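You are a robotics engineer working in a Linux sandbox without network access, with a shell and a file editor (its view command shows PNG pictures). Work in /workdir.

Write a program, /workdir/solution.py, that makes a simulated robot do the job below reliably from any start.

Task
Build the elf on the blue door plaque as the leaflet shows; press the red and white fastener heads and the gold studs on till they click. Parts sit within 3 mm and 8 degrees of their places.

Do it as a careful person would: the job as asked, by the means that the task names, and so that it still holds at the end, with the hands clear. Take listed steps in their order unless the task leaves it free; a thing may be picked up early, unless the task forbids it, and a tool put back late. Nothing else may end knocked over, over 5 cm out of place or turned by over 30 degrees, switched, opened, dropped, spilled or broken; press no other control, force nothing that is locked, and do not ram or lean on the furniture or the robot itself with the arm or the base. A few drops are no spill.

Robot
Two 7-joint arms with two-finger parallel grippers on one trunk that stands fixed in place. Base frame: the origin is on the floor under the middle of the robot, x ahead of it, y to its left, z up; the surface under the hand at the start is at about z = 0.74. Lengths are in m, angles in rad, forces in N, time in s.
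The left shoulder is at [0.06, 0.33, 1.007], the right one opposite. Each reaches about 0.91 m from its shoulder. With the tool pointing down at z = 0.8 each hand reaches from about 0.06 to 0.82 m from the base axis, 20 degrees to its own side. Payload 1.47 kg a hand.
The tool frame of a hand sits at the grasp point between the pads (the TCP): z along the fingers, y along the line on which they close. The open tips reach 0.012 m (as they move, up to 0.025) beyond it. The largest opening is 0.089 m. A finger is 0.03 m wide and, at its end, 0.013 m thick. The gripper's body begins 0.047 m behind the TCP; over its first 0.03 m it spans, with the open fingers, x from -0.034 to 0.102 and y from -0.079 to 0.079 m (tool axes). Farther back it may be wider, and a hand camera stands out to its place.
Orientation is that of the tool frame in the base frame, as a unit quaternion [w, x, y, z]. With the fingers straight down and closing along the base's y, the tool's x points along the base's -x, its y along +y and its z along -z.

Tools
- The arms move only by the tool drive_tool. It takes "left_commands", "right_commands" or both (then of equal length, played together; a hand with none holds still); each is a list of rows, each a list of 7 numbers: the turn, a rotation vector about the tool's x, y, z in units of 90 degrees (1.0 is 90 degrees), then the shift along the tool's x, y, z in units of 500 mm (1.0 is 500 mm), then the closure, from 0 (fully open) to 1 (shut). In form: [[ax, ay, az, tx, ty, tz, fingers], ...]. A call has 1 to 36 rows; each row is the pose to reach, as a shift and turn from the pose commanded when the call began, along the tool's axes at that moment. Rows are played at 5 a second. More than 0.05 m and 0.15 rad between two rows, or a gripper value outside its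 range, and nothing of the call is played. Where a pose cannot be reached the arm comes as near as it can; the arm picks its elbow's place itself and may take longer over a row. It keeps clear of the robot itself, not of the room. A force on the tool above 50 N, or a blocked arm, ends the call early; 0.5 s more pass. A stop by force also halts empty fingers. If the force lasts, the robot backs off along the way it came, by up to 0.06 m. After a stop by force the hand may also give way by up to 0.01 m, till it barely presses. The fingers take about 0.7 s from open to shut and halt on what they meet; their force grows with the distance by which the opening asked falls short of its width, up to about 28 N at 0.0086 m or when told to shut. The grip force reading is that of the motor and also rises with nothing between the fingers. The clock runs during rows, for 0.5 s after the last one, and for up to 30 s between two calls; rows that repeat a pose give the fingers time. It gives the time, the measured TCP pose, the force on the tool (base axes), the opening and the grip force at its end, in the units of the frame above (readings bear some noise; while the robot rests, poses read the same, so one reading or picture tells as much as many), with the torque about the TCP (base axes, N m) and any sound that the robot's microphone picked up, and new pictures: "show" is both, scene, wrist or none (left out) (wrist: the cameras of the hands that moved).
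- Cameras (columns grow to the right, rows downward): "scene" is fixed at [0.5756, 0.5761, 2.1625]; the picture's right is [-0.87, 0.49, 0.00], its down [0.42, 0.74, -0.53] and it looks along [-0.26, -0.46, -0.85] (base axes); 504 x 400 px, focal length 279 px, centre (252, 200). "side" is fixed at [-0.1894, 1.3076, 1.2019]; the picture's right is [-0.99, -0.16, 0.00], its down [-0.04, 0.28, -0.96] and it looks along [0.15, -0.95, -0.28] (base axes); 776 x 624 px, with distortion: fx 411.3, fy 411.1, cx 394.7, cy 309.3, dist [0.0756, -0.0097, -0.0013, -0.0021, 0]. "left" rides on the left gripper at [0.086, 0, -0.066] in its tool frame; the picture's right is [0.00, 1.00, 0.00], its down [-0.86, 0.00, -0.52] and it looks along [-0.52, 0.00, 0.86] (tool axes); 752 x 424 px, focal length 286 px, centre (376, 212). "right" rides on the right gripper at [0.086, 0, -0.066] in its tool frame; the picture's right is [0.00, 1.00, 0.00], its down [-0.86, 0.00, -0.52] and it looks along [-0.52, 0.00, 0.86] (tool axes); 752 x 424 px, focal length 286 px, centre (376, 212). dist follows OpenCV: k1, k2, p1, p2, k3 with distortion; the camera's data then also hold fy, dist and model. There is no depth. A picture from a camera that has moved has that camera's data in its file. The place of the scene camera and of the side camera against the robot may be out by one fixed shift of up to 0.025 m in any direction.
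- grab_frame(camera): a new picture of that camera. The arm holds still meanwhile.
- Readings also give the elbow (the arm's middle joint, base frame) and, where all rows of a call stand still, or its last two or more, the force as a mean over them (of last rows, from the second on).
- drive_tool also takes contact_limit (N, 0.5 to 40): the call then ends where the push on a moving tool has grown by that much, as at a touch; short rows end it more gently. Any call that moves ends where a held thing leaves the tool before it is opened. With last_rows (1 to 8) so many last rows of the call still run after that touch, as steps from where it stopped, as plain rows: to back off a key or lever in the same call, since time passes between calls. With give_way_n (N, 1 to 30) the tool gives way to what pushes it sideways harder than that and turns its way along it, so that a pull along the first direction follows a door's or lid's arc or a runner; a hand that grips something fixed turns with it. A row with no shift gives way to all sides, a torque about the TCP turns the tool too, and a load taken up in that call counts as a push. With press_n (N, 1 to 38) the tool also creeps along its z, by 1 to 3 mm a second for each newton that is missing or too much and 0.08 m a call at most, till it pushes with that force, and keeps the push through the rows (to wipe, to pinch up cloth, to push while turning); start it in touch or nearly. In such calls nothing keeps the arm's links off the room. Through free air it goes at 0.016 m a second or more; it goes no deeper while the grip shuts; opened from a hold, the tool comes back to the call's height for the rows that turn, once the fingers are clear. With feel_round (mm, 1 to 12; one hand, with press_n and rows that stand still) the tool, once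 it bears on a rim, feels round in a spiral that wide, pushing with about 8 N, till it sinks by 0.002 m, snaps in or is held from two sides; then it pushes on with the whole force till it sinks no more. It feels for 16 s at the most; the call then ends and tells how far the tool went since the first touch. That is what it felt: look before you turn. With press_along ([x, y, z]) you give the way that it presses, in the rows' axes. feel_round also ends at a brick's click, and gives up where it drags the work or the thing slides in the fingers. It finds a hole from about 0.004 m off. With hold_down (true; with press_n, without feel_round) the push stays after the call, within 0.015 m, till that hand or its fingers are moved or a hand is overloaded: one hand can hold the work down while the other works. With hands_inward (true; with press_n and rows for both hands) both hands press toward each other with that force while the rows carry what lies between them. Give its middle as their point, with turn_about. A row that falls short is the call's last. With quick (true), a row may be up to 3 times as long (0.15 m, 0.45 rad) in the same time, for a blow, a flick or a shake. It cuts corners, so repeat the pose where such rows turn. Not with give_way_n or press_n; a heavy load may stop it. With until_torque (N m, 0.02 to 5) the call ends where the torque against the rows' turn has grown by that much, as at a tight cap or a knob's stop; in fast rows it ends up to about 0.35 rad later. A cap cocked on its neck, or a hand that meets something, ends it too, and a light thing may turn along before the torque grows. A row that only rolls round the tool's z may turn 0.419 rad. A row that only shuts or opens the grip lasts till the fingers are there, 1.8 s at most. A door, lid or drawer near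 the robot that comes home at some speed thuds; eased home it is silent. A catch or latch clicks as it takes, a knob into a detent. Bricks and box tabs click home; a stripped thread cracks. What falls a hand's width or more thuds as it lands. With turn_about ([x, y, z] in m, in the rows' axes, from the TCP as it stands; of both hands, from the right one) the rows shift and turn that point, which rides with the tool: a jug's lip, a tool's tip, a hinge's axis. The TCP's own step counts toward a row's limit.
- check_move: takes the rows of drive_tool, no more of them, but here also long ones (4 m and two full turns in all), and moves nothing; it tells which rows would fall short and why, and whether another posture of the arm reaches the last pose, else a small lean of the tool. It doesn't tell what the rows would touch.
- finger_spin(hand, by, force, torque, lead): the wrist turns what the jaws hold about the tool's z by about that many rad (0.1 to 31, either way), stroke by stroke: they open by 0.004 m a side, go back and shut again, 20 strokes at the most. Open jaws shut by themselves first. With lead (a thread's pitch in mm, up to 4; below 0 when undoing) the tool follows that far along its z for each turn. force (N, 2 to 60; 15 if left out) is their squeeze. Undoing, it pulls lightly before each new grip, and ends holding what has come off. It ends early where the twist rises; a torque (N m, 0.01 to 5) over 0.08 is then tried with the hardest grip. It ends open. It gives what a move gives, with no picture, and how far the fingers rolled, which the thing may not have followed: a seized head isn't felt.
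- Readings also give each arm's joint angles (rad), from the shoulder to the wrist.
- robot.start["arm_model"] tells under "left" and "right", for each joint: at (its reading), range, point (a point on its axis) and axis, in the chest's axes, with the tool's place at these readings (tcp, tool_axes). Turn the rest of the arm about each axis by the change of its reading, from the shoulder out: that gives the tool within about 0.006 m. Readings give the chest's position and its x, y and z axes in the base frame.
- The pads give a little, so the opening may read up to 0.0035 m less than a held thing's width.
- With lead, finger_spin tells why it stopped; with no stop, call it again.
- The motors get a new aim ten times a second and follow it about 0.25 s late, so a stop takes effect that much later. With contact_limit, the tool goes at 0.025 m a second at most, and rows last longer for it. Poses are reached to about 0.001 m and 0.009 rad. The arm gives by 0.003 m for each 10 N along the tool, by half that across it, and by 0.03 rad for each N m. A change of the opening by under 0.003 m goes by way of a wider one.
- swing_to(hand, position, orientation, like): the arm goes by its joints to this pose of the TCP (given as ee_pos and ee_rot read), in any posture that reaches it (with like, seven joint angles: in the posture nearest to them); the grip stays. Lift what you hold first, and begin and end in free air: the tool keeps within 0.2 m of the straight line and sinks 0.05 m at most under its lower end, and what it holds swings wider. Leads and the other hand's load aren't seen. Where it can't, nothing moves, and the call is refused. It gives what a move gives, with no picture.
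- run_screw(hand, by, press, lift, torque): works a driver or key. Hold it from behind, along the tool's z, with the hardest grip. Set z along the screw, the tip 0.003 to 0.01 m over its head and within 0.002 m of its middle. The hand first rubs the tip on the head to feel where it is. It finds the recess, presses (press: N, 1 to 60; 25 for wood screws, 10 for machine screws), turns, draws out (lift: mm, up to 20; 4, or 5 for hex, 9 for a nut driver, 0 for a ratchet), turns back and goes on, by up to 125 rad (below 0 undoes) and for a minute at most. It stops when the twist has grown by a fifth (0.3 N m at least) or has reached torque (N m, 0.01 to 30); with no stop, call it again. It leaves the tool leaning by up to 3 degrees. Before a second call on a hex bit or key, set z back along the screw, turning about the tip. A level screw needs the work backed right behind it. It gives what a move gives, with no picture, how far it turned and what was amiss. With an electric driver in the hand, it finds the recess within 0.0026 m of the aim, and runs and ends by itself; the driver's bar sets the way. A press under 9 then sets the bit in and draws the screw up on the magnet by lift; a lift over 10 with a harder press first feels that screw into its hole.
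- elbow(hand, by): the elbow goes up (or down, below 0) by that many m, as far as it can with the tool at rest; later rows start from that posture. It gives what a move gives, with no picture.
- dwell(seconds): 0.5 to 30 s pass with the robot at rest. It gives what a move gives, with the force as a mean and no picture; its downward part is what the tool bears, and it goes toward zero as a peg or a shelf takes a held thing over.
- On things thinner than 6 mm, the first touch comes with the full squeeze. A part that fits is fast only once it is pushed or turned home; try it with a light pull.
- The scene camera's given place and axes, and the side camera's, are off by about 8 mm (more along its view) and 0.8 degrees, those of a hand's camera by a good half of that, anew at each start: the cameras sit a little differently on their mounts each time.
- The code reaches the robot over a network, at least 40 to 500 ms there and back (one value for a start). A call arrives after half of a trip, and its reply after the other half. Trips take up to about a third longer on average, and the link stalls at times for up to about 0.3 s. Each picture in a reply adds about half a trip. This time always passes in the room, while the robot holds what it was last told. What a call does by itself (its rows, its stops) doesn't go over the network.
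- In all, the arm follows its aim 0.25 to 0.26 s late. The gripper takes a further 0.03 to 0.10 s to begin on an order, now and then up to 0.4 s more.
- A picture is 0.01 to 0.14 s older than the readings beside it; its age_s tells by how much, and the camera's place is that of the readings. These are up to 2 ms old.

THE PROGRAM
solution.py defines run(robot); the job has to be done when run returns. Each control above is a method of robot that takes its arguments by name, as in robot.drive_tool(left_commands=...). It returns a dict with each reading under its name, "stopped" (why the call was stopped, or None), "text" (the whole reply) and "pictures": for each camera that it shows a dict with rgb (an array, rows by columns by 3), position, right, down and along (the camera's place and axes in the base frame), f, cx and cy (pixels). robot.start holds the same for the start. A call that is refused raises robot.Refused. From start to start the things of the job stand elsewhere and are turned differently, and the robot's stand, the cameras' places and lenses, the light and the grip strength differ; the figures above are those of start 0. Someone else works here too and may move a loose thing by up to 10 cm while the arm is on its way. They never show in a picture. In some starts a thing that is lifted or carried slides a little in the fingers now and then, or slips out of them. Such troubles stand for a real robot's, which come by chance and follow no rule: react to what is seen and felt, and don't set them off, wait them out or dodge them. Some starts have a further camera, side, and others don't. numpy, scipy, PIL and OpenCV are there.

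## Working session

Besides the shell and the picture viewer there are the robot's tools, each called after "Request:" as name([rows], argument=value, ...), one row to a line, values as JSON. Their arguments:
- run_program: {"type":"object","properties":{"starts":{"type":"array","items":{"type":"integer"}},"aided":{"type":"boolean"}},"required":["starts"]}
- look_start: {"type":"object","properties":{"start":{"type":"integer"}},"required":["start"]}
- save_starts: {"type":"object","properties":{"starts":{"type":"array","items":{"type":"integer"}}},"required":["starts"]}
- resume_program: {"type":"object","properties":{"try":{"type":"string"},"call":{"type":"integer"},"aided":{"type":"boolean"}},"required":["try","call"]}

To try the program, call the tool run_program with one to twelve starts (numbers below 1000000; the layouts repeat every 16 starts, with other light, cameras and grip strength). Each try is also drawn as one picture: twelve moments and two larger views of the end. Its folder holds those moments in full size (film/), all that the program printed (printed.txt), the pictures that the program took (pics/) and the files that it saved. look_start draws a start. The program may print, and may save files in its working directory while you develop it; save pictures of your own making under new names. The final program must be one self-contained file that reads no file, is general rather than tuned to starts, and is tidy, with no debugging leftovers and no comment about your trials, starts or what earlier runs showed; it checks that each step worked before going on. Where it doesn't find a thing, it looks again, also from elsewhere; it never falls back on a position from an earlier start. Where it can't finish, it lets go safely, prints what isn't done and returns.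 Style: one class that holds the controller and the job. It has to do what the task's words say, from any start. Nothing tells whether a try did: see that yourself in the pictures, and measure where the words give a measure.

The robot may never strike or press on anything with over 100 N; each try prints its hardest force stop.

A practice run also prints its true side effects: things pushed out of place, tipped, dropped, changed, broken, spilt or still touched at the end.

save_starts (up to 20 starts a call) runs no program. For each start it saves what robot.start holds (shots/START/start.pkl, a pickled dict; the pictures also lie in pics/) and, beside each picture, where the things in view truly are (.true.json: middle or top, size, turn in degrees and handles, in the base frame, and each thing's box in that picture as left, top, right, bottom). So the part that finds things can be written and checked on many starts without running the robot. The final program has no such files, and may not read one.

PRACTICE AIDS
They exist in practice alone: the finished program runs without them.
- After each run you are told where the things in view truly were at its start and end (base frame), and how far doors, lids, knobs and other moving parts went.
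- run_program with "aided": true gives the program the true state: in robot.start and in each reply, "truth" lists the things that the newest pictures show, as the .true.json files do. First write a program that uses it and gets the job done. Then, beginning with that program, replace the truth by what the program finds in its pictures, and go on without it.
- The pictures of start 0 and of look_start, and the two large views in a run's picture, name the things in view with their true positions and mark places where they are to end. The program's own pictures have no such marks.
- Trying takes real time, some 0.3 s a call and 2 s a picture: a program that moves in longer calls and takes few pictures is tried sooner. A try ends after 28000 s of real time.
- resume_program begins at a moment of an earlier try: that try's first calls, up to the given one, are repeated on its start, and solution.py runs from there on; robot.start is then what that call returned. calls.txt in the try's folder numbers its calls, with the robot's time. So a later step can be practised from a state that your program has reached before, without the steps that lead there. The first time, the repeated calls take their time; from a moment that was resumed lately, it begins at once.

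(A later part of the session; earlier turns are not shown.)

```bash
cd /workdir; cat src/15_caps.py src/17_table.py
```

```text
# ---------------------------------------------------------------- caps: the fastener heads and the studs

# A cap's frame is in its middle, with z toward the dome. These points span its body.
CAP_BODY = np.vstack([np.c_[circle((0, 0), radius, 24), np.full(24, height)]
                      for radius, height in ((6.9, -5.5), (6.9, 1.8), (5.9, 3.6), (3.7, 5), (1, 5.5))]) * MM
CAPS = {colour: Record(kind=colour, name=name, middle=np.zeros(2), outline=circle((0, 0), CAP_RADIUS), flat=False,
                       face_down=False, top=np.vstack([face(circle((0, 0), CAP_RADIUS), z * MM) for z in range(-5, 6)]),
                       bottom=CAP_BODY, grips=None)
        for colour, name in (("red", "red fastener head"), ("white", "white fastener head"), ("gold", "gold stud"))}


def edge_field(view, blur):
    """Each pixel's edge direction as a doubled angle, of length 1 where the edge stands well out of the grain."""
    smooth = cv2.GaussianBlur(np.log(view.rgb + 30), (0, 0), blur)
    gx, gy = (cv2.Sobel(smooth, cv2.CV_32F, *order) for order in ((1, 0), (0, 1)))
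    power = (gx ** 2 + gy ** 2).sum(-1)
    field = np.dstack([(gx ** 2 - gy ** 2).sum(-1), 2 * (gx * gy).sum(-1)])
    return field * (view.free / (power + 12 * np.percentile(power[::4, ::4], 35) + 1e-3))[..., None]


def across_sight(view, points):
    """Pixel steps for one metre in two directions across the line of sight to each point."""
    sight = unit(points - view.camera[:3, 3])
    first = unit(np.cross(sight, view.camera[:3, 1]))
    return [(project(view, points + MM * way) - project(view, points)) / MM for way in (first, np.cross(sight, first))]


def roundness(view, field, points):
    """How well the picture's edges follow a cap-sized ring round each point, from -1 to 1."""
    middle, (first, second) = project(view, points), across_sight(view, points)
    total = 0
    for cos, sin in heading(np.arange(20) * 18 * DEG):
        way = cos * first + sin * second
        angle = np.arctan2(way[..., 1], way[..., 0])
        total += np.max([(sample(field, middle + way * radius) * heading(2 * angle)).sum(-1)
                         for radius in (CAP_RADIUS - 0.3 * MM, CAP_RADIUS + 0.9 * MM)], 0)
    return total / 20


def cap_tones(view, point, rings=((2, 6), (3.5, 12), (5, 18))):
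    """The picture's colours on rings round a point; each ring is a radius in mm and a count."""
    first, second = across_sight(view, point)
    spots = np.vstack([circle((0, 0), radius * MM, count) for radius, count in rings])
    return sample(view.rgb, project(view, point) + spots[:, :1] * first + spots[:, 1:] * second)


def cap_colour(tones):
    red, yellow = tint(tones).T
    if np.percentile(red, 70) > max(0.11, 1.5 * np.median(yellow)):
        return "red"
    if np.percentile(yellow, 65) > 0.135 and np.median(red) > 0.03:
        return "gold"
    if np.percentile(abs(yellow), 35) < 0.045 and abs(np.median(red)) < 0.06 and np.percentile(tones, 65) > 125:
        return "white"
    return None


def spot_caps(view, middle, half, level):
    """Round things of a cap's size and colour in a stretch of the table, taken to lie at this height."""
    grid = ground_grid(middle, half, 1.5 * MM)
    points = np.float32(at_height(grid.xy, level))
    usable = (sample(view.free, project(view, points)) > 0.9) & (unit(points - view.camera[:3, 3])[..., 2] < -0.6)
    if not usable.any():
        return []
    score = np.zeros(grid.shape, np.float32)
    score[usable] = roundness(view, edge_field(view, 0.7 * MM * view.f / (view.camera[2, 3] - level)), points[usable])
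    score = cv2.GaussianBlur(score, (0, 0), 0.6)
    peaks = (score > 0.5) & (score == cv2.dilate(score, disc(6)))
    spots = [Record(place=place.astype(float), score=value, colour=cap_colour(cap_tones(view, place)), view=view)
             for place, value in zip(points[peaks], score[peaks])]
    return [spot for spot in spots if spot.colour]


def cap_edges(view, cap, reach):
    """Points on the rim of a cap's picture: outward normal, how far out the nearest edge lies along it, and weight."""
    hull = cv2.convexHull(np.float32(project(view, apply(cap, CAP_BODY))))[:, 0].astype(float)
    step = cv2.arcLength(np.float32(hull), True) / 47.9
    behind, spots, ahead = (along_outline(hull, step, shift * step) for shift in (-0.5, 0, 0.5))
    normals = unit(ahead - behind) @ np.array([[0, -1], [1, 0]])
    normals *= np.sign(((spots - spots.mean(0)) * normals).sum())
    steps = np.arange(-reach - 1, reach + 1.1, 0.25)
    line = spots[:, None] + normals[:, None] * steps[:, None]
    profile = sum(sample(view.rgb, line + side * (ahead - behind)[:, None]) for side in (-0.35, 0, 0.35)) / 3
    fall, mean = profile[:, :-6] - profile[:, 6:], (profile[:, :-6] + profile[:, 6:]) / 2
    darker = (fall * unit(mean)).sum(-1)
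    hue = np.linalg.norm(fall - darker[..., None] * unit(mean), axis=-1)
    # The edge of a cap's shadow changes no hue and is brighter outside, so it counts for little.
    slope = np.hypot(5 * hue, np.maximum(darker, -0.2 * darker)) / np.sqrt(np.linalg.norm(mean, axis=-1) + 30)
    steps = steps[3:-3]
    peak = np.argmax(slope * (1 - 0.3 * (steps / reach) ** 2), 1)
    top = slope.max(1)
    visible = sample(view.free, spots) > 0.9
    return Record(normals=normals, level=(spots * normals).sum(1) + steps[peak], offset=steps[peak], visible=visible,
                  weight=top ** 2 / (top ** 2 + 0.8 ** 2) * visible)


def fit_cap(views, guess, spread=(0.005, 0.005, 0.005, 0.02, 0.02)):
    """Refine a cap's pose on its rim. spread is how far the guess may be out, in the cap's frame."""
    # The last unknown is by how many pixels blur makes the rim swell.
    trust, state = 1 / np.r_[spread, 0.15], np.zeros(6)

    def at(values):
        return guess @ nudge(np.r_[values[:5], 0])

    def residuals(values, seen):
        body = apply(at(values), CAP_BODY)
        return np.concatenate([(project(view, body) @ edge.normals.T).max(0) + values[5] - edge.level
                               for view, edge in zip(views, seen)])

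    for reach in (4, 3, 2, 1.5):
        seen = [cap_edges(view, at(state), reach) for view in views]
        error, strength = residuals(state, seen), np.concatenate([edge.weight for edge in seen])
        slopes = np.stack([(residuals(state + step * axis, seen) - error) / step
                           for step, axis in zip((1e-4, 1e-4, 1e-4, 0.02, 0.02, 1), np.eye(6))], 1)
        change = np.zeros(6)
        for _ in range(4):
            weight = strength / (1 + ((error + slopes @ change) / (0.35 * reach)) ** 2) ** 2 / (0.6 * reach) ** 2
            normal = slopes.T @ (slopes * weight[:, None]) + np.diag(trust ** 2)
            change = -np.linalg.solve(normal, slopes.T @ (error * weight) + trust ** 2 * state)
        state += change
    seen = [cap_edges(view, at(state), 2.5) for view in views]
    hits = sum((edge.weight * np.exp(-((edge.offset - state[5]) / 0.8) ** 2)).sum() for edge in seen)
    return Record(pose=at(state), score=hits / max(sum(edge.visible.sum() for edge in seen), 24 * len(views)))


def hole_darkness(view, point):
    """How much darker than its surroundings a spot of a cap is, from 0 to 1."""
    inner, outer = (cap_tones(view, point, rings).max(1) for rings in (((0, 1), (1.1, 6)), ((4.6, 12),)))
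    return 1 - np.median(inner) / np.percentile(outer, 30)


def cap_pose(place, yaw, slope):
    """A cap whose axis leans by slope from the upright; its y stays level."""
    return pose(Rotation.from_euler("ZY", (yaw, slope)).as_matrix(), place)


def locate_cap(views, cap, relief):
    """A cap's pose from close pictures: it may stand upright, lie on its side or stand on its dome."""
    place = place_of(cap)
    spots = [max(spot_caps(view, place, 0.012, place[2]), key=lambda spot: spot.score, default=None) for view in views]
    eyes = np.array([view.camera[:3, 3] for view in views])
    if all(spots) and len(spots) > 1:
        across = [np.eye(3) - np.outer(way, way) for way in unit(np.array([spot.place for spot in spots]) - eyes)]
        place = np.linalg.solve(sum(across), sum(matrix @ eye for matrix, eye in zip(across, eyes)))
    sight = place - eyes.mean(0)

    def fit_as(yaw, slope):
        """The height of what the cap rests on is known better than the pictures tell it, so that one is preferred."""
        start = resting = cap_pose(place, yaw, slope)
        for _ in range(2):
            floor = relief.widened[2][cell_index(relief.grid, resting[:3, 3])]
            resting = moved(resting, sight * (floor - underside(cap.shape, resting)) / sight[2])
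        swivel = 0.3 if slope == np.pi / 2 else 0.002
        spread = np.sqrt((start[:3, :3].T ** 2) @ np.square((4 * MM, 4 * MM, 0.05 * MM)))
        fits = [fit_cap(views, resting, (*spread, swivel, 0.002)),
                fit_cap(views, raised(start, -2 * MM), (5 * MM, 5 * MM, 5 * MM, swivel, 0.002))]
        fits[1].score -= 0.12 if abs(fits[1].pose[2, 3] - resting[2, 3]) > 5.5 * MM else 0.3
        return best_of(fits)

    upright, inverted = fit_as(0, 0), fit_as(0, np.pi)
    socket = apply(inverted.pose, (0, 0, -CAP_HEIGHT / 2))
    inverted.score += 0.7 * np.mean([hole_darkness(view, socket) for view in views]) - 0.25
    lying = best_of(fit_as(yaw, np.pi / 2) for yaw in np.arange(0, 360, 30) * DEG)
    lying.score += 0.05 if abs(cap.pose[2, 2]) < 0.7 else -0.1
    best = best_of((upright, inverted, lying))
    axis, slope = best.pose[:3, 2], np.round(slope_of(best.pose) / (np.pi / 2)) * np.pi / 2
    return Record(shape=cap.shape, pose=cap_pose(best.pose[:3, 3], np.arctan2(axis[1], axis[0]), slope), score=best.score)


# ---------------------------------------------------------------- what lies on the table

DRAWINGS = [make_drawing(kind, mirrored) for kind, mirrored in (
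    ("head", False), ("tunic", False), ("boot", False), ("boot", True), ("hand", False), ("hand", True),
    ("thigh", False), ("sleeve", False))]
BACKS = [make_back(drawing) for drawing in DRAWINGS]


def face_up(shape):
    return shape.front if shape.face_down else shape


def place_of(thing):
    return apply(thing.pose, thing.shape.middle)


def distance(first, second):
    return np.linalg.norm((place_of(first) - place_of(second))[:2])


def without_one(shapes, shape):
    number = next((number for number, other in enumerate(shapes) if other is face_up(shape)), len(shapes))
    return shapes[:number] + shapes[number + 1:]


def count_of(shape, things):
    return sum(face_up(thing.shape) is face_up(shape) for thing in things)


def on_plaque(plaque, point):
    return (abs(apply(inv(plaque), point)[:2]) < PLAQUE_HALF).all()


def underside(shape, at):
    return apply(at, shape.bottom)[:, 2].min()


def covers(thing, point, margin=0.0):
    """Whether a point lies over or under a thing, seen from above."""
    outline = apply(thing.pose, thing.shape.outline)[:, :2] / MM
    return cv2.pointPolygonTest(np.float32(outline), tuple(map(float, point[:2] / MM)), True) > -margin / MM


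def sees(view, point, steepness=0.5):
    return (sample(view.free, project(view, point)) > 0.9) & (unit(point - view.camera[:3, 3])[..., 2] < -steepness)


def fit_in_space(views, first, fit):
    """Carry a fit from one picture over to all that see the part; its depth is sought along the line of sight."""
    others = [view for view in views if view is not first and sees(view, place_of(fit))]
    views = [first] + sorted(others, key=lambda view: np.linalg.norm(place_of(fit) - view.camera[:3, 3]))[:2]
    sight = place_of(fit) - first.camera[:3, 3]
    slid = [moved(fit.pose, sight * (z - place_of(fit)[2]) / sight[2]) for z in TABLE_Z + np.arange(4, 32, 3) * MM]
    hits = [sum(edge_offsets(view, fit.shape, part, 2).found.sum() for view in views) for part in slid]
    joint = fit_print(views, fit.shape, slid[np.argmax(hits)] if others else fit.pose)
    return joint if joint.score > 0.7 * fit.score else fit


def confirm(views, thing, relief=None):
    """A known thing as these pictures show it, or None if it isn't there."""
    views = [view for view in views if sees(view, place_of(thing))]
    if not views:
        return None
    if thing.shape.flat:
        fit = fit_print(views, thing.shape, thing.pose)
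        return fit if fit.score > 0.65 and fit.visible > 0.4 else None
    fit = locate_cap(views, thing, relief)
    colours = [cap_colour(cap_tones(view, place_of(fit))) for view in views]
    return fit if fit.score > 0.28 and thing.shape.kind in colours else None


def refit(views, shape, guess, shift, lift, tip, turn):
    """Refine a pose of which it is known how far it may be out: sideways, in height, in slope and in its turn."""
    if shape.flat:
        return fit_print(views, shape, guess, (shift, shift, lift, tip, tip, turn))
    spread = np.sqrt((guess[:3, :3].T ** 2) @ np.square((shift, shift, lift)))
    return fit_cap(views, guess, (*spread, tip, tip))


def last_check(view, thing, at):
    """A thing's pose with one more picture taken into account; None if that shows it to have moved."""
    now = refit([view], thing.shape, at, 4 * MM, 0.3 * MM, 0.01, 0.1)
    if now.score < (0.5 if thing.shape.flat else 0.25) or np.linalg.norm((now.pose - at)[:3, 3]) > 3 * MM:
        return None
    lift, tip = (2 * MM, 0.04) if thing.shape.flat else (0.05 * MM, 0.002)
    return refit(thing.views + [view], thing.shape, at, 3 * MM, lift, tip, 0.1).pose


def finger_middle(view):
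    """How far beside the tool's axis the fingers have closed: the line about which their picture is symmetric."""
    step = 0.1 * MM
    across, back = np.meshgrid(np.arange(-260, 261) * step, np.arange(1, 22) * MM)
    points = np.dstack([np.full_like(back, PAD_HALF), across, tip_depth(view.opening) - back])
    shade = np.log(sample(view.rgb, project(view, apply(view.tool, points))).max(-1) + 20)
    edges = np.tanh(8 * (shade[:, 6:] - shade[:, :-6]))
    mirrored = [-(np.roll(edges, -shift, 1) * np.roll(edges, -shift, 1)[:, ::-1]).sum() for shift in range(-20, 21)]
    return (np.argmax(mirrored) - 20) * step


def measure_load(view, load):
    """The pose of the thing in the hand, which may have slid along the pads; one picture can't tell its height."""
    view = Record(**vars(view))
    expected, across = view.tool @ load.pose, view.tool[:3, 1]
    if load.shape.flat:
        # The hand may throw a deep shadow on the part.
        spots = load.shape.top[::5]
        shown, paint = sample(view.rgb, project(view, apply(expected, spots))), load.shape.rgb[cell_index(load.shape.grid, spots)]
        view.rgb = view.rgb * np.float32(np.clip(0.8 * np.median(paint.sum(1) / (shown.sum(1) + 1)), 1, 3))
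    else:
        expected = moved(expected, (finger_middle(view) - load.pose[1, 3]) * across)
        # Only a cap's front and back stand out between the pads.
        left, right = (project(view, expected[:3, 3] + side * 5.6 * MM * across)[0] for side in (-1, 1))
        view.free = np.zeros_like(view.free)
        view.free[:, int(left):int(right) + 2] = 1
    fits = []
    for slide in np.array((0, -2, 2, -4, 4, -6, 6, -8, 8)) * MM:
        guess = moved(expected, slide * unit(view.tool[:3, 0] * (1, 1, 0)))
        fits.append(refit([view], load.shape, guess, 4 * MM, 0.1 * MM, 0.06, 0.2) if load.shape.flat
                    else fit_cap([view], guess, np.array((1.5, 0.05, 0.05, 5, 10)) * MM))
        fits[-1].score -= abs(slide) / 0.08
    best = best_of(fits)
    return best.pose if best.score > (0.45 if load.shape.flat else 0.3) else expected


def sits(views, drawing, seat):
    """Whether a flat part lies on its seat, level and all the way down."""
    fit = refit(views, drawing, seat, 4 * MM, 4 * MM, 0.1, 0.1)
    errors = apply(fit.pose, drawing.holes) - apply(seat, drawing.holes)
    return fit.score > 0.55 and np.linalg.norm(errors, axis=1).max() < 2.5 * MM and slope_of(fit.pose) < 5 * DEG


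def paint_spots(view):
    """Where the picture shows patches of the parts' red or green: place and area of each."""
    colour = tint(view.rgb)[..., 0]
    spots = []
    for mask in (colour > 0.2, colour < -0.07):
        mask = cv2.morphologyEx(np.uint8(mask & (view.free > 0)), cv2.MORPH_OPEN, disc(1))
        _, _, boxes, middles = cv2.connectedComponentsWithStats(mask)
        places = on_level(view, middles[1:], PLAQUE_Z)
        depths = apply(inv(view.camera), places)[:, 2]
        areas = boxes[1:, 4] * (depths / view.f) ** 2 * depths / (view.camera[2, 3] - PLAQUE_Z)
        spots += [(place, area) for place, area in zip(places, areas) if 260 * MM ** 2 < area < 0.012]
    return spots


def hole_spots(view):
    """Where the picture shows dark dots on plain card, taken to lie at the plaque's height."""
    shade = cv2.GaussianBlur(view.rgb[..., 2], (0, 0), 1.3)
    dark = (shade == cv2.erode(shade, disc(4))) & (shade < 0.75 * cv2.morphologyEx(shade, cv2.MORPH_CLOSE, disc(7)))
    spots = []
    for place in on_level(view, np.argwhere(dark & (view.free > 0))[:, ::-1], PLAQUE_Z):
        ring = cap_tones(view, place, ((5.2, 12),))
        if sees(view, place) and abs(tint(ring)).max() < 0.055 and ring[:, 2].min() > max(0.75 * ring[:, 2].max(), 60):
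            spots.append(place)
    return spots


def find_prints(views, wanted, middle, half, known):
    """Fits of the parts that lie face up, found by their paint."""
    spots = [(np.linalg.norm(place - view.camera[:3, 3]), place, area, view) for view in views
             for place, area in paint_spots(view) if (abs(place - middle)[:2] < half).all() and sees(view, place)]
    fits = []
    for _, place, area, view in sorted(spots, key=lambda spot: spot[0]):
        sure = [fit for fit in fits if fit.score > 0.85]
        if any(covers(thing, place, 4 * MM) for thing in known + sure):
            continue
        left = [drawing for drawing in DRAWINGS
                if sum(shape is drawing for shape in wanted) > count_of(drawing, sure) and area < 1.3 * drawing.area]
        matches = [match_print(view, drawing, place, drawing.reach * 0.75, PLAQUE_Z, known + sure) for drawing in left]
        tries = [fit_print([view], match.shape, match.pose) for match in matches if match.misfit < 0.17]
        tries = [fit for fit in tries if fit.score > 0.55 and fit.visible > 0.6]
        if tries:
            best = best_of(tries)
            fits.append(Record(shape=best.shape, pose=fit_in_space(views, view, best).pose, score=best.score))
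    return fits


def find_backs(views, wanted, middle, half):
    """Fits of the parts that lie face down, found by pairs of their holes."""
    backs, fits = [back for back in BACKS if any(shape is back.front for shape in wanted)], []
    for view in views if backs else ():
        eye = view.camera[:3, 3]
        spots = [place for place in hole_spots(view) if (abs(place - middle)[:2] < half + 0.03).all()]
        for (first, second), back in product(permutations(spots, 2), backs):
            span, seen = back.holes[1] - back.holes[0], (second - first)[:2]
            between = eye + ((first + second) / 2 - eye) * np.linalg.norm(span) / np.linalg.norm(seen)
            if -0.035 < between[2] - PLAQUE_Z < 0.035:
                guess = flat_pose(*between, np.arctan2(*seen[::-1]) - np.arctan2(*span[::-1]))
                fit = fit_print([view], back, guess @ pose(None, (*-back.holes[:2].mean(0), 0)))
                if fit.score > 0.6 and fit.visible > 0.6:
                    fits.append(Record(shape=back, pose=fit_in_space(views, view, fit).pose, score=fit.score))
    return fits


def find_parts(views, wanted, middle, half, known):
    """Flat parts in a stretch of the table, other than the known ones. wanted lists a drawing for each."""
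    found = []
    fits = find_prints(views, wanted, middle, half, known) + find_backs(views, wanted, middle, half)
    for fit in sorted(fits, key=lambda fit: -fit.score):
        spare = sum(shape is face_up(fit.shape) for shape in wanted) > count_of(fit.shape, found)
        if spare and fit.score > 0.6 and not any(covers(other, place_of(fit)) for other in found):
            found.append(fit)
    return found


def find_caps(views, middle, half, parts, seated, plaque, leaflet):
    """Loose caps in a stretch of the table, the surest first; they are taken to stand upright."""
    def on_any(things, spot):
        pixel = project(spot.view, spot.place)
        return any(covers(thing, on_level(spot.view, pixel, place_of(thing)[2] + height), margin)
                   for thing in things for height, margin in ((0, 2 * MM), (8 * MM, -8 * MM)))

    fittings, spots = cKDTree(apply(plaque, FITTINGS)), []
    for spot in chain(*(spot_caps(view, middle, half, BOARD_Z + 3 * MM) for view in views)):
        sight = np.array([on_level(spot.view, project(spot.view, spot.place), PLAQUE_Z + z * MM) for z in (5, 11, 17)])
        if on_plaque(plaque, sight[0]):
            spot.place = sight[0]
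        # Prints and pegs can look round too, so a cap among them has to show more clearly.
        if on_any(seated, spot) or fittings.query(sight)[0].min() < 6 * MM:
            spot.place, spot.score = sight[1], spot.score - 0.27
        known = on_any(parts + [thing for thing in seated if not thing.shape.flat], spot)
        if spot.score > 0.5 and not known and leaflet_height(leaflet, spot.place) == TABLE_Z:
            spots.append(spot)
    groups = []
    for spot in sorted(spots, key=lambda spot: -spot.score):
        near = [group for group in groups if np.linalg.norm(group[0].place - spot.place) < 11 * MM]
        if near:
            near[0].append(spot)
        else:
            groups.append([spot])
    return [Record(shape=CAPS[group[0].colour], pose=pose(None, np.mean([spot.place for spot in group], 0)),
                   score=group[0].score) for group in groups]


def mosaic(views, grid, z):
    """The median of the pictures on a level grid; NaN where none looks down on it."""
    layers = []
    for view in views:
        rgb, seen = from_above(view, grid, z)
        seen &= np.linalg.norm(grid.xy - view.camera[:2, 3], axis=-1) < 1.3 * (view.camera[2, 3] - z)
        layers.append(np.where(seen[..., None], rgb, np.nan))
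    layers = np.sort(layers, 0)
    count = (~np.isnan(layers)).sum(0, keepdims=True)
    return np.take_along_axis(layers, count // 2, 0)[0]


def find_boards(views, plaque):
    """The corners of the wooden boards beside the plaque."""
    boards = []
    for side in (-1, 1):
        grid = ground_grid(plaque[:3, 3] + (0, side * 0.31, 0), (0.24, 0.2), 1.5 * MM)
        yellow = np.nan_to_num(tint(mosaic(views, grid, BOARD_Z))[..., 1])
        wood = np.median(yellow[yellow > 0.05]) if (yellow > 0.05).any() else 1.0
        mask = cv2.morphologyEx(np.uint8(abs(yellow - wood) < 0.42 * wood), cv2.MORPH_OPEN, disc(3))
        points = grid.xy[mask > 0]
        # Each side lies where the count of wooden cells falls off most sharply.
        best = (0,)
        for yaw in np.arange(-20, 20, 0.25) * DEG:
            axes = flat_pose(0, 0, 0, yaw)[:2, :2]
            sharpness, limits = 0, []
            for along in ((points - grid.xy.mean((0, 1))) @ axes).T:
                counts = np.histogram(along, 400, (-0.3, 0.3))[0]
                rise = np.convolve(counts, (1, 1, 1, -1, -1, -1), "same")
                first = rise[:180].argmax()
                last = first + 150 + rise[first + 150:first + 240].argmin()
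                sharpness += rise[first] - rise[last]
                limits.append(np.array([first, last]) * 1.5 * MM - 0.3)
            if sharpness > best[0]:
                best = (sharpness, np.array([(limits[0][i], limits[1][j]) for i, j in ((0, 0), (0, 1), (1, 1), (1, 0))])
                        @ axes.T + grid.xy.mean((0, 1)))
        boards += [trim_board(views, corners, wood) for corners in best[1:]]
    return boards


def trim_board(views, corners, wood):
    """Move each side of a board to where the pictures that look down steeply show the wood to end."""
    steps, corners = np.arange(-10, 10.1, 0.25) * MM, corners.copy()
    for first, second in ((0, 1), (1, 2), (2, 3), (3, 0)):
        out = unit(corners[first] - corners[first - 1])
        spots, offsets = np.linspace(corners[first], corners[second], 30)[1:-1], []
        for view in views:
            level = TABLE_Z if (view.camera[:2, 3] - spots[0]) @ out > 0 else BOARD_Z
            pixels = project(view, at_height(spots[:, None] + steps[:, None] * out, level))
            yellow = tint(sample(view.rgb, pixels))[..., 1] / wood
            clean = (abs(yellow[:, :12].mean(1) - 1) < 0.4) & (yellow[:, -12:].mean(1) < 0.4)
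            clean &= sees(view, at_height(spots, level), 0.7)
            offsets += list(steps[4:-4][(yellow[:, :-8] - yellow[:, 8:]).argmax(1)][clean])
        if len(offsets) > 5:
            corners[[first, second]] += np.median(offsets) * out
    return corners


def find_leaflet(views, plaque):
    """The middle of the leaflet's foot, the first long straight edge behind the plaque; its x points backward."""
    grid = ground_grid(plaque[:3, 3] + (0.26, 0, 0), (0.13, 0.45), 1.5 * MM)
    shade = cv2.GaussianBlur(np.log(mosaic(views, grid, TABLE_Z).mean(-1) + 30), (0, 0), 0.8, sigmaY=3)
    slope = np.clip(np.nan_to_num(abs(np.gradient(shade, axis=1))), 0, 0.03)
    feet = [flat_pose(plaque[0, 3] + ahead, plaque[1, 3], TABLE_Z, yaw)
            for ahead in np.arange(0.2, 0.33, 1.5 * MM) for yaw in np.arange(-10, 10.1, 0.5) * DEG]
    line = np.c_[np.zeros(60), np.linspace(-0.145, 0.145, 60)]
    strength = np.percentile(sample(slope, cells(grid, [apply(foot, line) for foot in feet])), 25, axis=1)
    first = np.argmax(strength >= 0.6 * strength.max())
    foot = feet[first + strength[first:first + 160].argmax()]
    across = np.arange(-0.44, 0.44, 5 * MM)
    edge = np.max([sample(slope, cells(grid, apply(foot, np.c_[np.full(len(across), ahead * MM), across])))
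                   for ahead in (-1.5, 0, 1.5)], 0)
    return foot @ pose(None, (0, across[np.convolve(edge, np.ones(int(2 * LEAFLET_HALF / (5 * MM))), "same").argmax()], 0))


def leaflet_height(leaflet, points):
    """How high the leaflet stands at these places, with a margin round it."""
    behind, across = np.moveaxis(apply(inv(leaflet), points)[..., :2], -1, 0)
    under = (behind > -4 * MM) & (abs(across) < LEAFLET_HALF + 0.015)
    return TABLE_Z + under * np.clip(0.02 + behind / np.tan(LEAFLET_LEAN), 0, 0.35)


def find_foam(views, grid, things):
    """Which cells of a grid show the boards' dark foam pads, and which cells show at all."""
    shown, dark = np.zeros(grid.shape, bool), np.ones(grid.shape, bool)
    for view in views:
        rgb, seen = from_above(view, grid, FOAM_Z)
        hidden = np.zeros(grid.shape, np.uint8)
        for thing in things:
            if sees(view, place_of(thing), 0.3):
                outline = on_level(view, project(view, apply(thing.pose, thing.shape.outline)), FOAM_Z)
                fill(hidden, cells(grid, outline), 1)
        seen &= np.linalg.norm(grid.xy - view.camera[:2, 3], axis=-1) < view.camera[2, 3] - FOAM_Z
        seen &= cv2.dilate(hidden, disc(2)) == 0
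        shown |= seen
        dark &= ~seen | ((rgb.max(-1) < 110) & (abs(tint(rgb)).max(-1) < 0.07))
    return cv2.morphologyEx(np.uint8(dark & shown), cv2.MORPH_OPEN, disc(3)) > 0, shown
```

```bash
cd /workdir; cat src/20_arm.py src/25_plan.py
```

```text
# ---------------------------------------------------------------- the arms

def outward(hand, places):
    """The yaw that has the camera on the side away from the shoulder; the wrist's last joint is centred there."""
    places = np.asarray(places)
    return np.arctan2(places[..., 1] - SIDE[hand] * SHOULDER[1], places[..., 0] - SHOULDER[0]) + np.pi


def unwound_angles(hand, tool):
    """Yaw, tilt and roll, with the yaw inside the range of the wrist's last joint."""
    angles, middle = tool_angles(tool), outward(hand, tool[:3, 3])
    angles[0] = middle + wrap(angles[0] - middle)
    return angles


def path(hand, stations, step):
    """Poses in short steps through the stations, the first left out."""
    poses = []
    for start, end in zip(stations, stations[1:]):
        angles, turn = unwound_angles(hand, start), unwound_angles(hand, end) - unwound_angles(hand, start)
        shift = end[:3, 3] - start[:3, 3]
        count = int(np.ceil(max(np.linalg.norm(shift) / step, np.linalg.norm(turn) / 0.13) - 1e-6))
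        poses += [pose(tool_turn(*(angles + share * turn)), start[:3, 3] + share * shift)
                  for share in np.arange(1, count + 1) / max(count, 1)]
    return poses or [stations[-1]]


def row_for(start, target, closure):
    six = as_six(inv(start) @ target)
    return [*(six[3:] / (np.pi / 2)).tolist(), *(six[:3] / 0.5).tolist(), closure]


def arm_shape(hand, tools):
    """How the arm stands at these tool poses with its elbow up: shoulder to wrist, the wrist's bend and its twist."""
    along = tools[..., :3, 2]
    flange = tools[..., :3, 3] - 0.247 * along - SHOULDER * (1, SIDE[hand], 1)
    forearm = unit(flange)
    for _ in range(3):
        across = unit(forearm - along * (forearm * along).sum(-1, keepdims=True))
        wrist = flange - 0.076 * across
        span = np.linalg.norm(wrist, axis=-1)
        droop = np.arccos(np.clip((0.3512 ** 2 + span ** 2 - 0.2977 ** 2) / (2 * 0.3512 * span), -1, 1))
        slope = (np.arcsin(wrist[..., 2] / span) - droop - 12.75 * DEG)[..., None]
        level = unit(wrist[..., :2])
        forearm = np.concatenate([level * np.cos(slope), np.sin(slope)], -1)
    above = np.concatenate([-level * np.sin(slope), np.cos(slope)], -1)
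    bend = np.arccos((forearm * along).sum(-1))
    # A tool that points above the forearm's line gets there only by way of the straight wrist.
    bend = np.where(-(along * above).sum(-1) < -0.5 * np.sin(bend), -bend, bend)
    twist = np.arctan2((across * tools[..., :3, 1]).sum(-1), (across * tools[..., :3, 0]).sum(-1))
    return Record(span=span, bend=bend, twist=twist, bearing=np.arctan2(level[..., 1], level[..., 0]))


def strain(hand, tools):
    """0 for a pose that the arm takes with ease, rising to 1 at its limits."""
    arm = arm_shape(hand, tools)
    yaw = wrap(np.arctan2(-tools[..., 0, 1], tools[..., 1, 1]) - outward(hand, tools[..., :3, 3]))
    return np.max([(arm.span - 0.60) / (REACH - 0.60), (0.24 - arm.span) / 0.04, (0.9 - arm.bend) / 0.62,
                   (np.maximum(abs(arm.twist), abs(yaw)) - 2.0) / 0.7, (-SIDE[hand] * arm.bearing - 0.6) / 0.45,
                   np.zeros_like(yaw)], 0)


def clear_of_table(tool, load=None):
    """The pose raised as far as needed for the hand and its load to pass over all that lies on the table."""
    lowest = apply(tool, np.vstack([at_height(box((0, 0), (PAD_HALF, 0.02)), 0.025), GRIPPER_SKIN]))[:, 2].min()
    if load:
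        lowest = min(lowest, apply(tool @ load.pose, load.shape.bottom)[:, 2].min())
    return raised(tool, max(CLEAR_Z - lowest, 0))


def route(hand, start, end, load, leaflet):
    """Poses through free air, bowed toward the shoulder or turned down where the straight way would be awkward."""
    direct = path(hand, (start, end), 0.045)
    halfway = direct[(len(direct) - 1) // 2]
    inward = np.r_[heading(outward(hand, halfway[:3, 3])), 0]
    ways = []
    for pull, droop in product((0, 0.04, 0.08, 0.14, 0.2), (0, 0.3, 0.6)) if len(direct) > 2 else [(0, 0)]:
        bow = pose(tool_turn(*tool_angles(halfway) - (0, droop, 0)), halfway[:3, 3] + pull * inward)
        stations = (start, bow, end) if pull or droop else (start, end)
        tools = np.array([clear_of_table(tool, load) for tool in path(hand, stations, 0.04)])
        trouble = 10 * max(strain(hand, tools).max() - max(strain(hand, np.array([start, end])).max(), 0.85), 0)
        # A wrist that comes near to straight may flip over.
        trouble += np.clip(0.7 - arm_shape(hand, tools).bend, 0, None).sum()
        if leaflet is not None:
            points = np.array([apply(tool, GRIPPER_SKIN) for tool in tools])
            trouble += 500 * max((leaflet_height(leaflet, points) + 0.01 - points[..., 2]).max(), 0)
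        ways.append((trouble + 3 * pull + droop, list(tools)))
    return min(ways, key=lambda way: way[0])[1]


def parking(hand, tilt=0.0):
    place = PARKING * (1, SIDE[hand], 1)
    return pose(tool_turn(outward(hand, place), tilt), place)


def nearer_hand(place):
    return "left" if place[1] > 0 else "right"


def aim_camera(target, distance, yaw, tilt, off=0.0):
    """The tool pose whose camera sees a point from this distance, by the angle off toward the fingers."""
    turn = tool_turn(yaw, tilt)
    sight = np.array([-np.sin(CAMERA_SLANT - off), 0, np.cos(CAMERA_SLANT - off)])
    return pose(turn, np.asarray(target) - turn @ (CAMERA_PLACE + distance * sight))


def camera_pose(hand, target, distance, turn, tilt, off=0.0):
    """The easy pose from which the camera sees a point nearly as wished; turn counts from the outward yaw."""
    options = [(turn + more, lean) for more in np.arange(-2, 2.1, 0.2) for lean in np.arange(-20, 56, 3) * DEG]
    aimed = np.array([aim_camera(target, distance, outward(hand, target) + yaw, lean, off) for yaw, lean in options])
    tools = np.array([clear_of_table(tool) for tool in aimed])
    costs = [0.25 * abs(yaw - turn) + 1.2 * abs(lean - tilt) for yaw, lean in options] + 10 * (tools - aimed)[:, 2, 3]
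    load = strain(hand, tools)
    return tools[np.argmin(costs + 0.6 * load ** 2 + 10 * (load > 0.9))]


def fit_mount(sightings, level=None):
    """The camera's offset on its mount and the plaque's pose that explain all sightings, and their scatter in px."""
    rough = sightings[0][1].pose
    start = flat_pose(*rough[:3, 3], yaw_of(rough))

    def residuals(values):
        plaque = start @ nudge(values[6:])
        errors = [(project(Record(camera=view.given @ nudge(values), f=view.f, centre=view.centre),
                           apply(plaque, seen.points)) - seen.pixels).ravel() for view, seen in sightings]
        touch = [] if level is None else [(plaque[2, 3] - level) / (0.1 * MM)]
        return np.concatenate(errors + [values[:6] / 0.01, touch])

    fit = least_squares(residuals, np.zeros(12), x_scale=MM, loss="soft_l1", f_scale=1.0)
    return nudge(fit.x), start @ nudge(fit.x[6:]), np.sqrt(np.mean(fit.fun ** 2))


# ---------------------------------------------------------------- the leaflet's steps

def peg_tip(name, side):
    return np.array(PEGS[name]) * (side, 1, 1) * MM


def make_steps():
    """The seats on the plaque, grouped by the leaflet's steps. slide is how far a thing goes down its pegs."""
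    drawings = {drawing.name: drawing for drawing in DRAWINGS}
    sides = ((1, "right"), (-1, "left"))

    def link(kind, upper, lower, side, word):
        start, end = peg_tip(upper, side), peg_tip(lower, side)
        place = flat_pose(*(start + end)[:2] / 2, THICK, np.arctan2(end[1] - start[1], end[0] - start[0]))
        return Record(name=f"{word} {kind}", shape=drawings[kind], pose=place, slide=start[2], done=False)

    def cover(name, drawing, floor=THICK, tip=peg_tip("hip", 1)[2]):
        return Record(name=name, shape=drawing, pose=flat_pose(*drawing.origin, floor + THICK, 0), slide=tip - floor,
                      done=False)

    def cap(colour, peg, side, word):
        place = pose(None, peg_tip(peg, side) + (0, 0, CAP_HEIGHT / 2 - CAP_SOCKET))
        return Record(name=f"{CAPS[colour].name} at the {word} {peg}", shape=CAPS[colour], pose=place, slide=CAP_SOCKET,
                      done=False)

    return [[link(*joints, *side) for joints in (("thigh", "hip", "knee"), ("sleeve", "shoulder", "elbow"))
             for side in sides],
            [cover("tunic", drawings["tunic"])],
            [cover(f"{word} {kind}", drawings[kind + (" (mirrored)" if side < 0 else "")])
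             for kind in ("boot", "hand") for side, word in sides],
            [cap(*joint, *side) for joint in (("red", "shoulder"), ("red", "hip"), ("white", "elbow"), ("white", "knee"),
                                              ("gold", "ankle")) for side in sides],
            [cover("head", drawings["head"], HEAD_SPACER[2] * MM, EYE_PEGS[0][2] * MM)]]


def make_fittings():
    """Points that cover the tops of the plaque's pegs and spacers."""
    tips = [peg_tip(name, side) for name in PEGS for side in (-1, 1)] + list(np.array(EYE_PEGS) * MM)
    middle, half, height = (np.array(value) * MM for value in HEAD_SPACER)
    return np.vstack([face(circle(tip[:2], PEG_RADIUS), tip[2]) for tip in tips] + [face(box(middle, half), height)]
                     + [face(circle(peg_tip(name, side)[:2], radius * MM), THICK)
                        for name, radius in SPACERS.items() for side in (-1, 1)])


FITTINGS = make_fittings()


# ---------------------------------------------------------------- grips

def bundle(grips):
    """Grips as arrays: the tool's pose, the width, how far the pads overlap the thing's side, and a cost."""
    tools, widths, overlaps, costs = map(np.array, zip(*grips))
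    return Record(tools=tools, widths=widths, overlaps=overlaps, costs=costs)


def edge_grips(outline, top, depths, pivot):
    """Grips where the pads meet opposite edges of an outline squarely; those far from the pivot cost more."""
    outline, grips = along_outline(outline, 0.2 * MM), []
    for yaw in np.arange(0, 360, 10) * DEG:
        # along points to the camera's side of the tool, across is the line on which the fingers close.
        along, across = -heading(yaw), heading(yaw + np.pi / 2)
        places = np.arange((outline @ along).min(), (outline @ along).max(), MM)
        slices = abs(outline @ along - places[:, None]) < 0.6 * MM
        high, low = (side * np.where(slices, side * outline @ across, -1).max(1) for side in (1, -1))
        slant = np.maximum(*(abs(np.gradient(cv2.blur(edge, (1, 3))[:, 0], MM)) for edge in (high, low)))
        square = (slant < 0.22) & (high - low < FULL_OPENING - 4 * FINGER_GAP) & (high - low > 8 * MM)
        for tilt, depth in product(np.array((-20, 0, 15, 30, 45, 55, 65)) * DEG, depths):
            # The pad's stretch beside its lowest corner that lies lower than the part's top.
            slope = max(np.tan(abs(tilt)), 1e-3)
            ends = np.array([-depth * slope, min(depth / slope, 2 * PAD_HALF * np.cos(tilt))]) * (-1 if tilt < 0 else 1)
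            firm = ends * (1 - 2 * MM / depth) if tilt else ends + (3 * MM, -3 * MM)
            for corner in np.arange(places[0] - 0.03, places[-1] + 0.03, (6 if tilt == 0 else 2) * MM):
                touched, held = ((places >= corner + min(span)) & (places <= corner + max(span)) for span in (ends, firm))
                if not (held & square).any():
                    continue
                far, near = high[touched].max(), low[touched].min()
                contacts = places[held & square & (high - low > far - near - 0.4 * MM)]
                if not len(contacts):
                    continue
                turn = tool_turn(yaw, tilt)
                tip = np.r_[corner * along + (far + near) / 2 * across, top - depth]
                tool = pose(turn, tip - turn @ (PAD_HALF * (1 if tilt < 0 else -1), 0, tip_depth(far - near)))
                lever = abs(contacts - pivot @ along).min()
                aside = abs(contacts.mean() - corner - firm.mean()) / np.ptp(firm)
                grips.append((tool, far - near, depth, lever / 0.03 + 0.6 * (depth != depths[0]) + aside
                              + 0.8 * abs(tilt - 10 * DEG) + 2 * slant[np.isin(places, contacts)].min()))
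    return grips


def part_grips(drawing):
    """Tool poses in a flat part's frame: on its knob, if it has one, and on its edges."""
    knob = drawing.knob
    if not knob:
        return edge_grips(drawing.outline, 0, (4.4 * MM, 3 * MM), np.zeros(2))
    return (edge_grips(knob.outline, knob.height, knob.height - np.array((3.5, 5)) * MM, drawing.middle)
            + [(*grip, cost + 3) for *grip, cost in edge_grips(drawing.outline, 0, (4.4 * MM,), drawing.middle)])


def cap_grips():
    """Tool poses in a cap's frame where the pads hold its straight side, from any way, or else its two ends."""
    side = np.c_[np.zeros(14), np.zeros(14), np.linspace(-5.25, 1.25, 14) * MM]
    tip, grips = tip_depth(2 * CAP_RADIUS), []
    asides = np.array((-11, -9, -7, -4, 0, 4, 7, 9, 11)) * MM
    for tilt, aside, depth in product(np.arange(-180, 180, 10) * DEG, asides, np.arange(-1, 10) * MM):
        turn = tool_turn(0, tilt)
        tool = pose(turn, -turn @ (aside, 0, tip - depth))
        # The pads must reach past the cap's axis to both sides, or they would squeeze it out.
        points = apply(inv(tool), side + np.array([-2 * MM, 2 * MM])[:, None, None] * (1, 0, 0))
        overlap = 0.5 * MM * ((abs(points[..., 0]) < PAD_HALF) & (points[..., 2] < tip)).all(0).sum()
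        if overlap >= 2.5 * MM:
            grips.append((tool, 2 * CAP_RADIUS, overlap, 0.4 * max(5.5 * MM - overlap, 0) / MM + abs(aside) / 0.05
                          + 0.4 * abs(np.sin(tilt - 5 * DEG))))
    for way, aside, depth in product((-1, 1), asides, np.array((3, 4.5, 6)) * MM):
        turn = np.array([(0, way, 0), (0, 0, way), (1, 0, 0)]).T
        tool = pose(turn, -turn @ (aside, 0, tip_depth(CAP_HEIGHT) - depth))
        grips.append((tool, CAP_HEIGHT, depth + MM, 4 - 0.4 * depth / MM + abs(aside) / 0.02))
    return grips


def grips_of(shape):
    shape.grips = shape.grips or bundle(part_grips(shape) if shape.flat else cap_grips())
    return shape.grips


def alike(shape, at):
    """The poses in which a thing looks just as it does at this one."""
    count = 24 if not shape.flat else 2 if shape.symmetric else 1
    return [at @ flat_pose(0, 0, 0, 2 * np.pi * turn / count) for turn in range(count)]


# ---------------------------------------------------------------- room for the hand

# Points on a finger, as its x, its distance out from the pad and its distance back from the tip.
FINGER_CORNERS = np.array([(x, y, 0) for x in (-15, 15) for y in (1, 16.5)]) * MM
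FINGER_SKIN = np.array([(x, y, 0) for x in range(-15, 16, 3) for y in (1, 5, 9, 13, 16.5)]
                       + [(x, y + 0.35 * back * (y > 9), back) for x in (-15, 15) for y in (2, 9, 16.5)
                          for back in (3, 7, 12, 18, 25, 32)]
                       + [(x, 16.5 + 0.35 * back, back) for x in (-9, -3, 3, 9) for back in (7, 14, 22)]) * MM
GRIPPER_SKIN = np.array([(x, y, z) for y in np.linspace(-79, 79, 9)
                         for x, z in ((-34, -47), (0, -47), (34, -47), (68, -47), (102, -47), (-34, -77))]
                        + [(118, y, -80) for y in (-25, 0, 25)]
                        + [(*rim, z) for rim in circle((0, 0), 55, 8) for z in (-130, -200)]) * MM


def make_relief(grid, ground, plaque, leaflet, things):
    """How high the table and all on it stand, also widened by several margins."""
    ground = ground.copy()
    fill(ground, cells(grid, apply(plaque, box((0, 0), PLAQUE_HALF))), PLAQUE_Z)
    heights = np.maximum(ground, leaflet_height(leaflet, grid.xy), dtype=np.float32)
    points = np.vstack([apply(plaque, FITTINGS)] + [apply(thing.pose, thing.shape.top) for thing in things])
    np.maximum.at(heights, cell_index(grid, points), points[:, 2])
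    return Record(grid=grid, ground=ground, plaque=plaque, taken=cv2.dilate(np.uint8(heights > ground), disc(6)) > 0,
                  widened=[cv2.dilate(heights, kernel) for kernel in (disc(1), disc(2), disc(4), np.ones((25, 25)))])


def finger_points(tools, widths, skin):
    local = np.stack(np.broadcast_arrays(skin[:, 0], widths[:, None] / 2 + skin[:, 1],
                                         tip_depth(widths)[:, None] - skin[:, 2]), -1)
    return np.concatenate([local, local * (1, -1, 1)], 1) @ tools[:, :3, :3].transpose(0, 2, 1) + tools[:, None, :3, 3]


def crowding(relief, tools, widths, skin):
    """How tight it is for the hand at these poses: 0 with room all round, infinite where it would collide."""
    points = finger_points(tools, widths, skin)
    index = cell_index(relief.grid, points)
    close, near, wide = ((heights[index] - points[..., 2]).max(1) / MM for heights in relief.widened[:3])
    cost = np.where(close > 0.8, np.inf, 2 * np.clip(close + 0.7, 0, None) + 2.5 * (near > 0.8) + 0.7 * (wide > 0.8))
    if skin is FINGER_SKIN:
        points = GRIPPER_SKIN @ tools[:, :3, :3].transpose(0, 2, 1) + tools[:, None, :3, 3]
        body = (relief.widened[3][cell_index(relief.grid, points)] - points[..., 2]).max(1) / MM
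        cost += np.where(body > -4, np.inf, np.clip(body + 12, 0, None) / 8)
    return cost


def hold_costs(relief, grips, places):
    """For each hand and grip, the cost of holding a thing at the best of these places, and that place's number."""
    best, which = np.full((2, len(grips.tools)), np.inf), np.zeros((2, len(grips.tools)), int)
    for number, place in enumerate(places):
        tools = place.pose @ grips.tools
        index = np.flatnonzero((tools[:, 2, 2] < -0.4) & (abs(tools[:, 2, 1]) < 0.55))
        for skin in (FINGER_CORNERS, FINGER_SKIN):
            cost = crowding(relief, tools[index], grips.widths[index], skin)
            index, cost = index[cost < np.inf], cost[cost < np.inf]
        if place.seat:
            # The camera tells the place of the thing in the hand less well the flatter it looks at it.
            cost += 0.4 / unit(tools[index, :3, :3] @ (FINGER_TIPS - CAMERA_PLACE))[:, 2] ** 2 - 0.4
            # A part that is held far from its holes turns in the fingers when the pegs rub.
            cost += ((grips.tools[index, :2, :3] @ FINGER_TIPS + grips.tools[index, :2, 3]) ** 2).sum(1) / 0.035 ** 2
        loads = np.array([strain(hand, tools[index]) for hand in SIDE])
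        cost = np.where(loads < 1, cost + 2 * loads ** 2 + place.cost, np.inf)
        which[:, index] = np.where(cost < best[:, index], number, which[:, index])
        best[:, index] = np.minimum(cost, best[:, index])
    return best, which


# ---------------------------------------------------------------- planning a move

REGRIP_COST = 3.0


def seat_places(plaque, seats):
    """Where a thing may be let go on these seats: a flat part may also be left to slide the last bit by itself."""
    return [Record(pose=raised(plaque @ at, lift * MM), cost=0.35 * lift * seat.shape.flat, seat=seat, aim=at,
                   lift=lift * MM)
            for seat in seats for at in alike(seat.shape, seat.pose)
            for lift in ((0.5, 2.5, 5) if seat.shape.flat else (-0.3,))]


def free_places(relief, shape):
    """Some poses, well apart, in which a thing could be laid down on the plaque or next to it."""
    spots = ground_grid(relief.plaque[:3, 3], (0.13, 0.26), 0.015).xy.reshape(-1, 2)
    footprint = shape.top[::7, :2] - shape.middle if shape.flat else face(circle((0, 0), 0.024), 0)[::7, :2]
    places = []
    for yaw in np.arange(0, 180 if shape.flat and shape.symmetric else 360, 30) * DEG:
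        turn = flat_pose(0, 0, 0, yaw)
        index = cell_index(relief.grid, spots[:, None] + apply(turn, footprint)[:, :2])
        levels = relief.ground[index]
        costs = np.ptp(levels, axis=1) / (4 * MM if shape.flat else 0.1 * MM) + (levels.max(1) < PLAQUE_Z - MM) * 3.0
        costs = np.where(relief.taken[index].any(1) | (costs > (4 if shape.flat else 1)), np.inf, costs)
        for _ in range(5):
            number = np.argmin(costs + np.linalg.norm(spots - (0.55, 0), axis=1))
            if costs[number] < np.inf:
                at = moved(turn @ pose(None, (*-shape.middle, 0)), (*spots[number], levels[number].max()))
                places.append(Record(pose=at, cost=costs[number]))
                costs[np.linalg.norm(spots - spots[number], axis=1) < 0.07] = np.inf
    return places


def toppling_places(relief, back):
    """Poses in which a face-down part stands on its edge, past upright, and falls face up onto a free place."""
    places = []
    for place, way in product(free_places(relief, back.front)[::2], heading(np.arange(0, 360, 40) * DEG)):
        lying = place.pose @ nudge((0, 0, 0, 0, np.pi, 0))
        foot = min(apply(lying, back.outline), key=lambda point: point[:2] @ way)
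        for lean, drop, cost in ((60, 2, 0), (70, 2, 0.8), (60, 14, 1.2), (70, 14, 2)):
            at = nudge((*foot, *lean * DEG * way[::-1] * (1, -1), 0)) @ moved(lying, -foot)
            places.append(Record(pose=raised(at, drop * MM), cost=0.3 * place.cost + cost, seat=None))
    return places


def rests_for(relief, shape, flips):
    """Ways to lay a thing down for a new grip: each has the poses to let go in and those to take it up from."""
    def laid(place, slope, drop, cost):
        at = place.pose @ cap_pose((0, 0, 0), 0, slope * DEG)
        at = raised(at, place.pose[2, 3] - underside(shape, at) + drop * MM)
        return [Record(pose=at @ flat_pose(0, 0, 0, spin), cost=place.cost + cost, seat=None)
                for spin in ((0, np.pi) if not shape.flat or shape.symmetric else (0,))]

    rests = []
    for place in free_places(relief, shape):
        # A cap that is let go at a slant falls onto its base, or onto its side.
        standing = [(0, 0.3, 0)] + [(0, 2.0, 1)] * shape.flat + [(15, 0.5, 0.5), (15, 2.5, 1.2)] * flips
        lying = [(90, 0.5, 0), (105, 0.5, 0.3), (105, 2.5, 1.0)]
        for ways in [standing] + [lying] * flips:
            rests.append(Record(down=[way for values in ways for way in laid(place, *values)],
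                                up=laid(place, ways[0][0], 0, 0)))
    return rests


def plan_move(relief, thing, goals, failures, most=3):
    """The hand, grip and place for the next move of a thing toward one of the goals, with up to so many regrips."""
    grips = grips_of(thing.shape)
    sources = [Record(pose=at, cost=0.0, seat=None) for at in alike(thing.shape, thing.pose)]
    first, source = hold_costs(relief, grips, sources)
    tools = np.array([place.pose for place in sources])[source] @ grips.tools
    for failure in failures:
        first += 3 * ((np.linalg.norm(tools[..., :3, 3] - failure.tool[:3, 3], axis=-1) < 0.02)
                      & (abs(tools[..., :3, 1] @ failure.tool[:3, 1]) > 0.9))
    onward, which = hold_costs(relief, grips, goals)
    places = list(goals)
    if most and (first + grips.costs + onward).min() > REGRIP_COST + 2 and first.min() < np.inf:
        rests = rests_for(relief, thing.shape, not thing.shape.flat and bool(slope_of(thing.pose) > np.pi / 4))
        for rest in rests:
            rest.take, rest.lay = hold_costs(relief, grips, rest.up)[0], hold_costs(relief, grips, rest.down)
            rest.number = len(places)
            places += rest.down
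        for _ in range(most):
            for rest, value in [(rest, (rest.take + grips.costs + onward).min()) for rest in rests]:
                cost = rest.lay[0] + REGRIP_COST + value
                which, onward = np.where(cost < onward, rest.number + rest.lay[1], which), np.minimum(cost, onward)
    costs = first + grips.costs + onward
    hand, grip = np.unravel_index(costs.argmin(), costs.shape)
    return Record(cost=costs.min(), hand=list(SIDE)[hand], grip=grips.tools[grip], width=grips.widths[grip],
                  overlap=grips.overlaps[grip], source=sources[source[hand, grip]].pose, place=places[which[hand, grip]])
```

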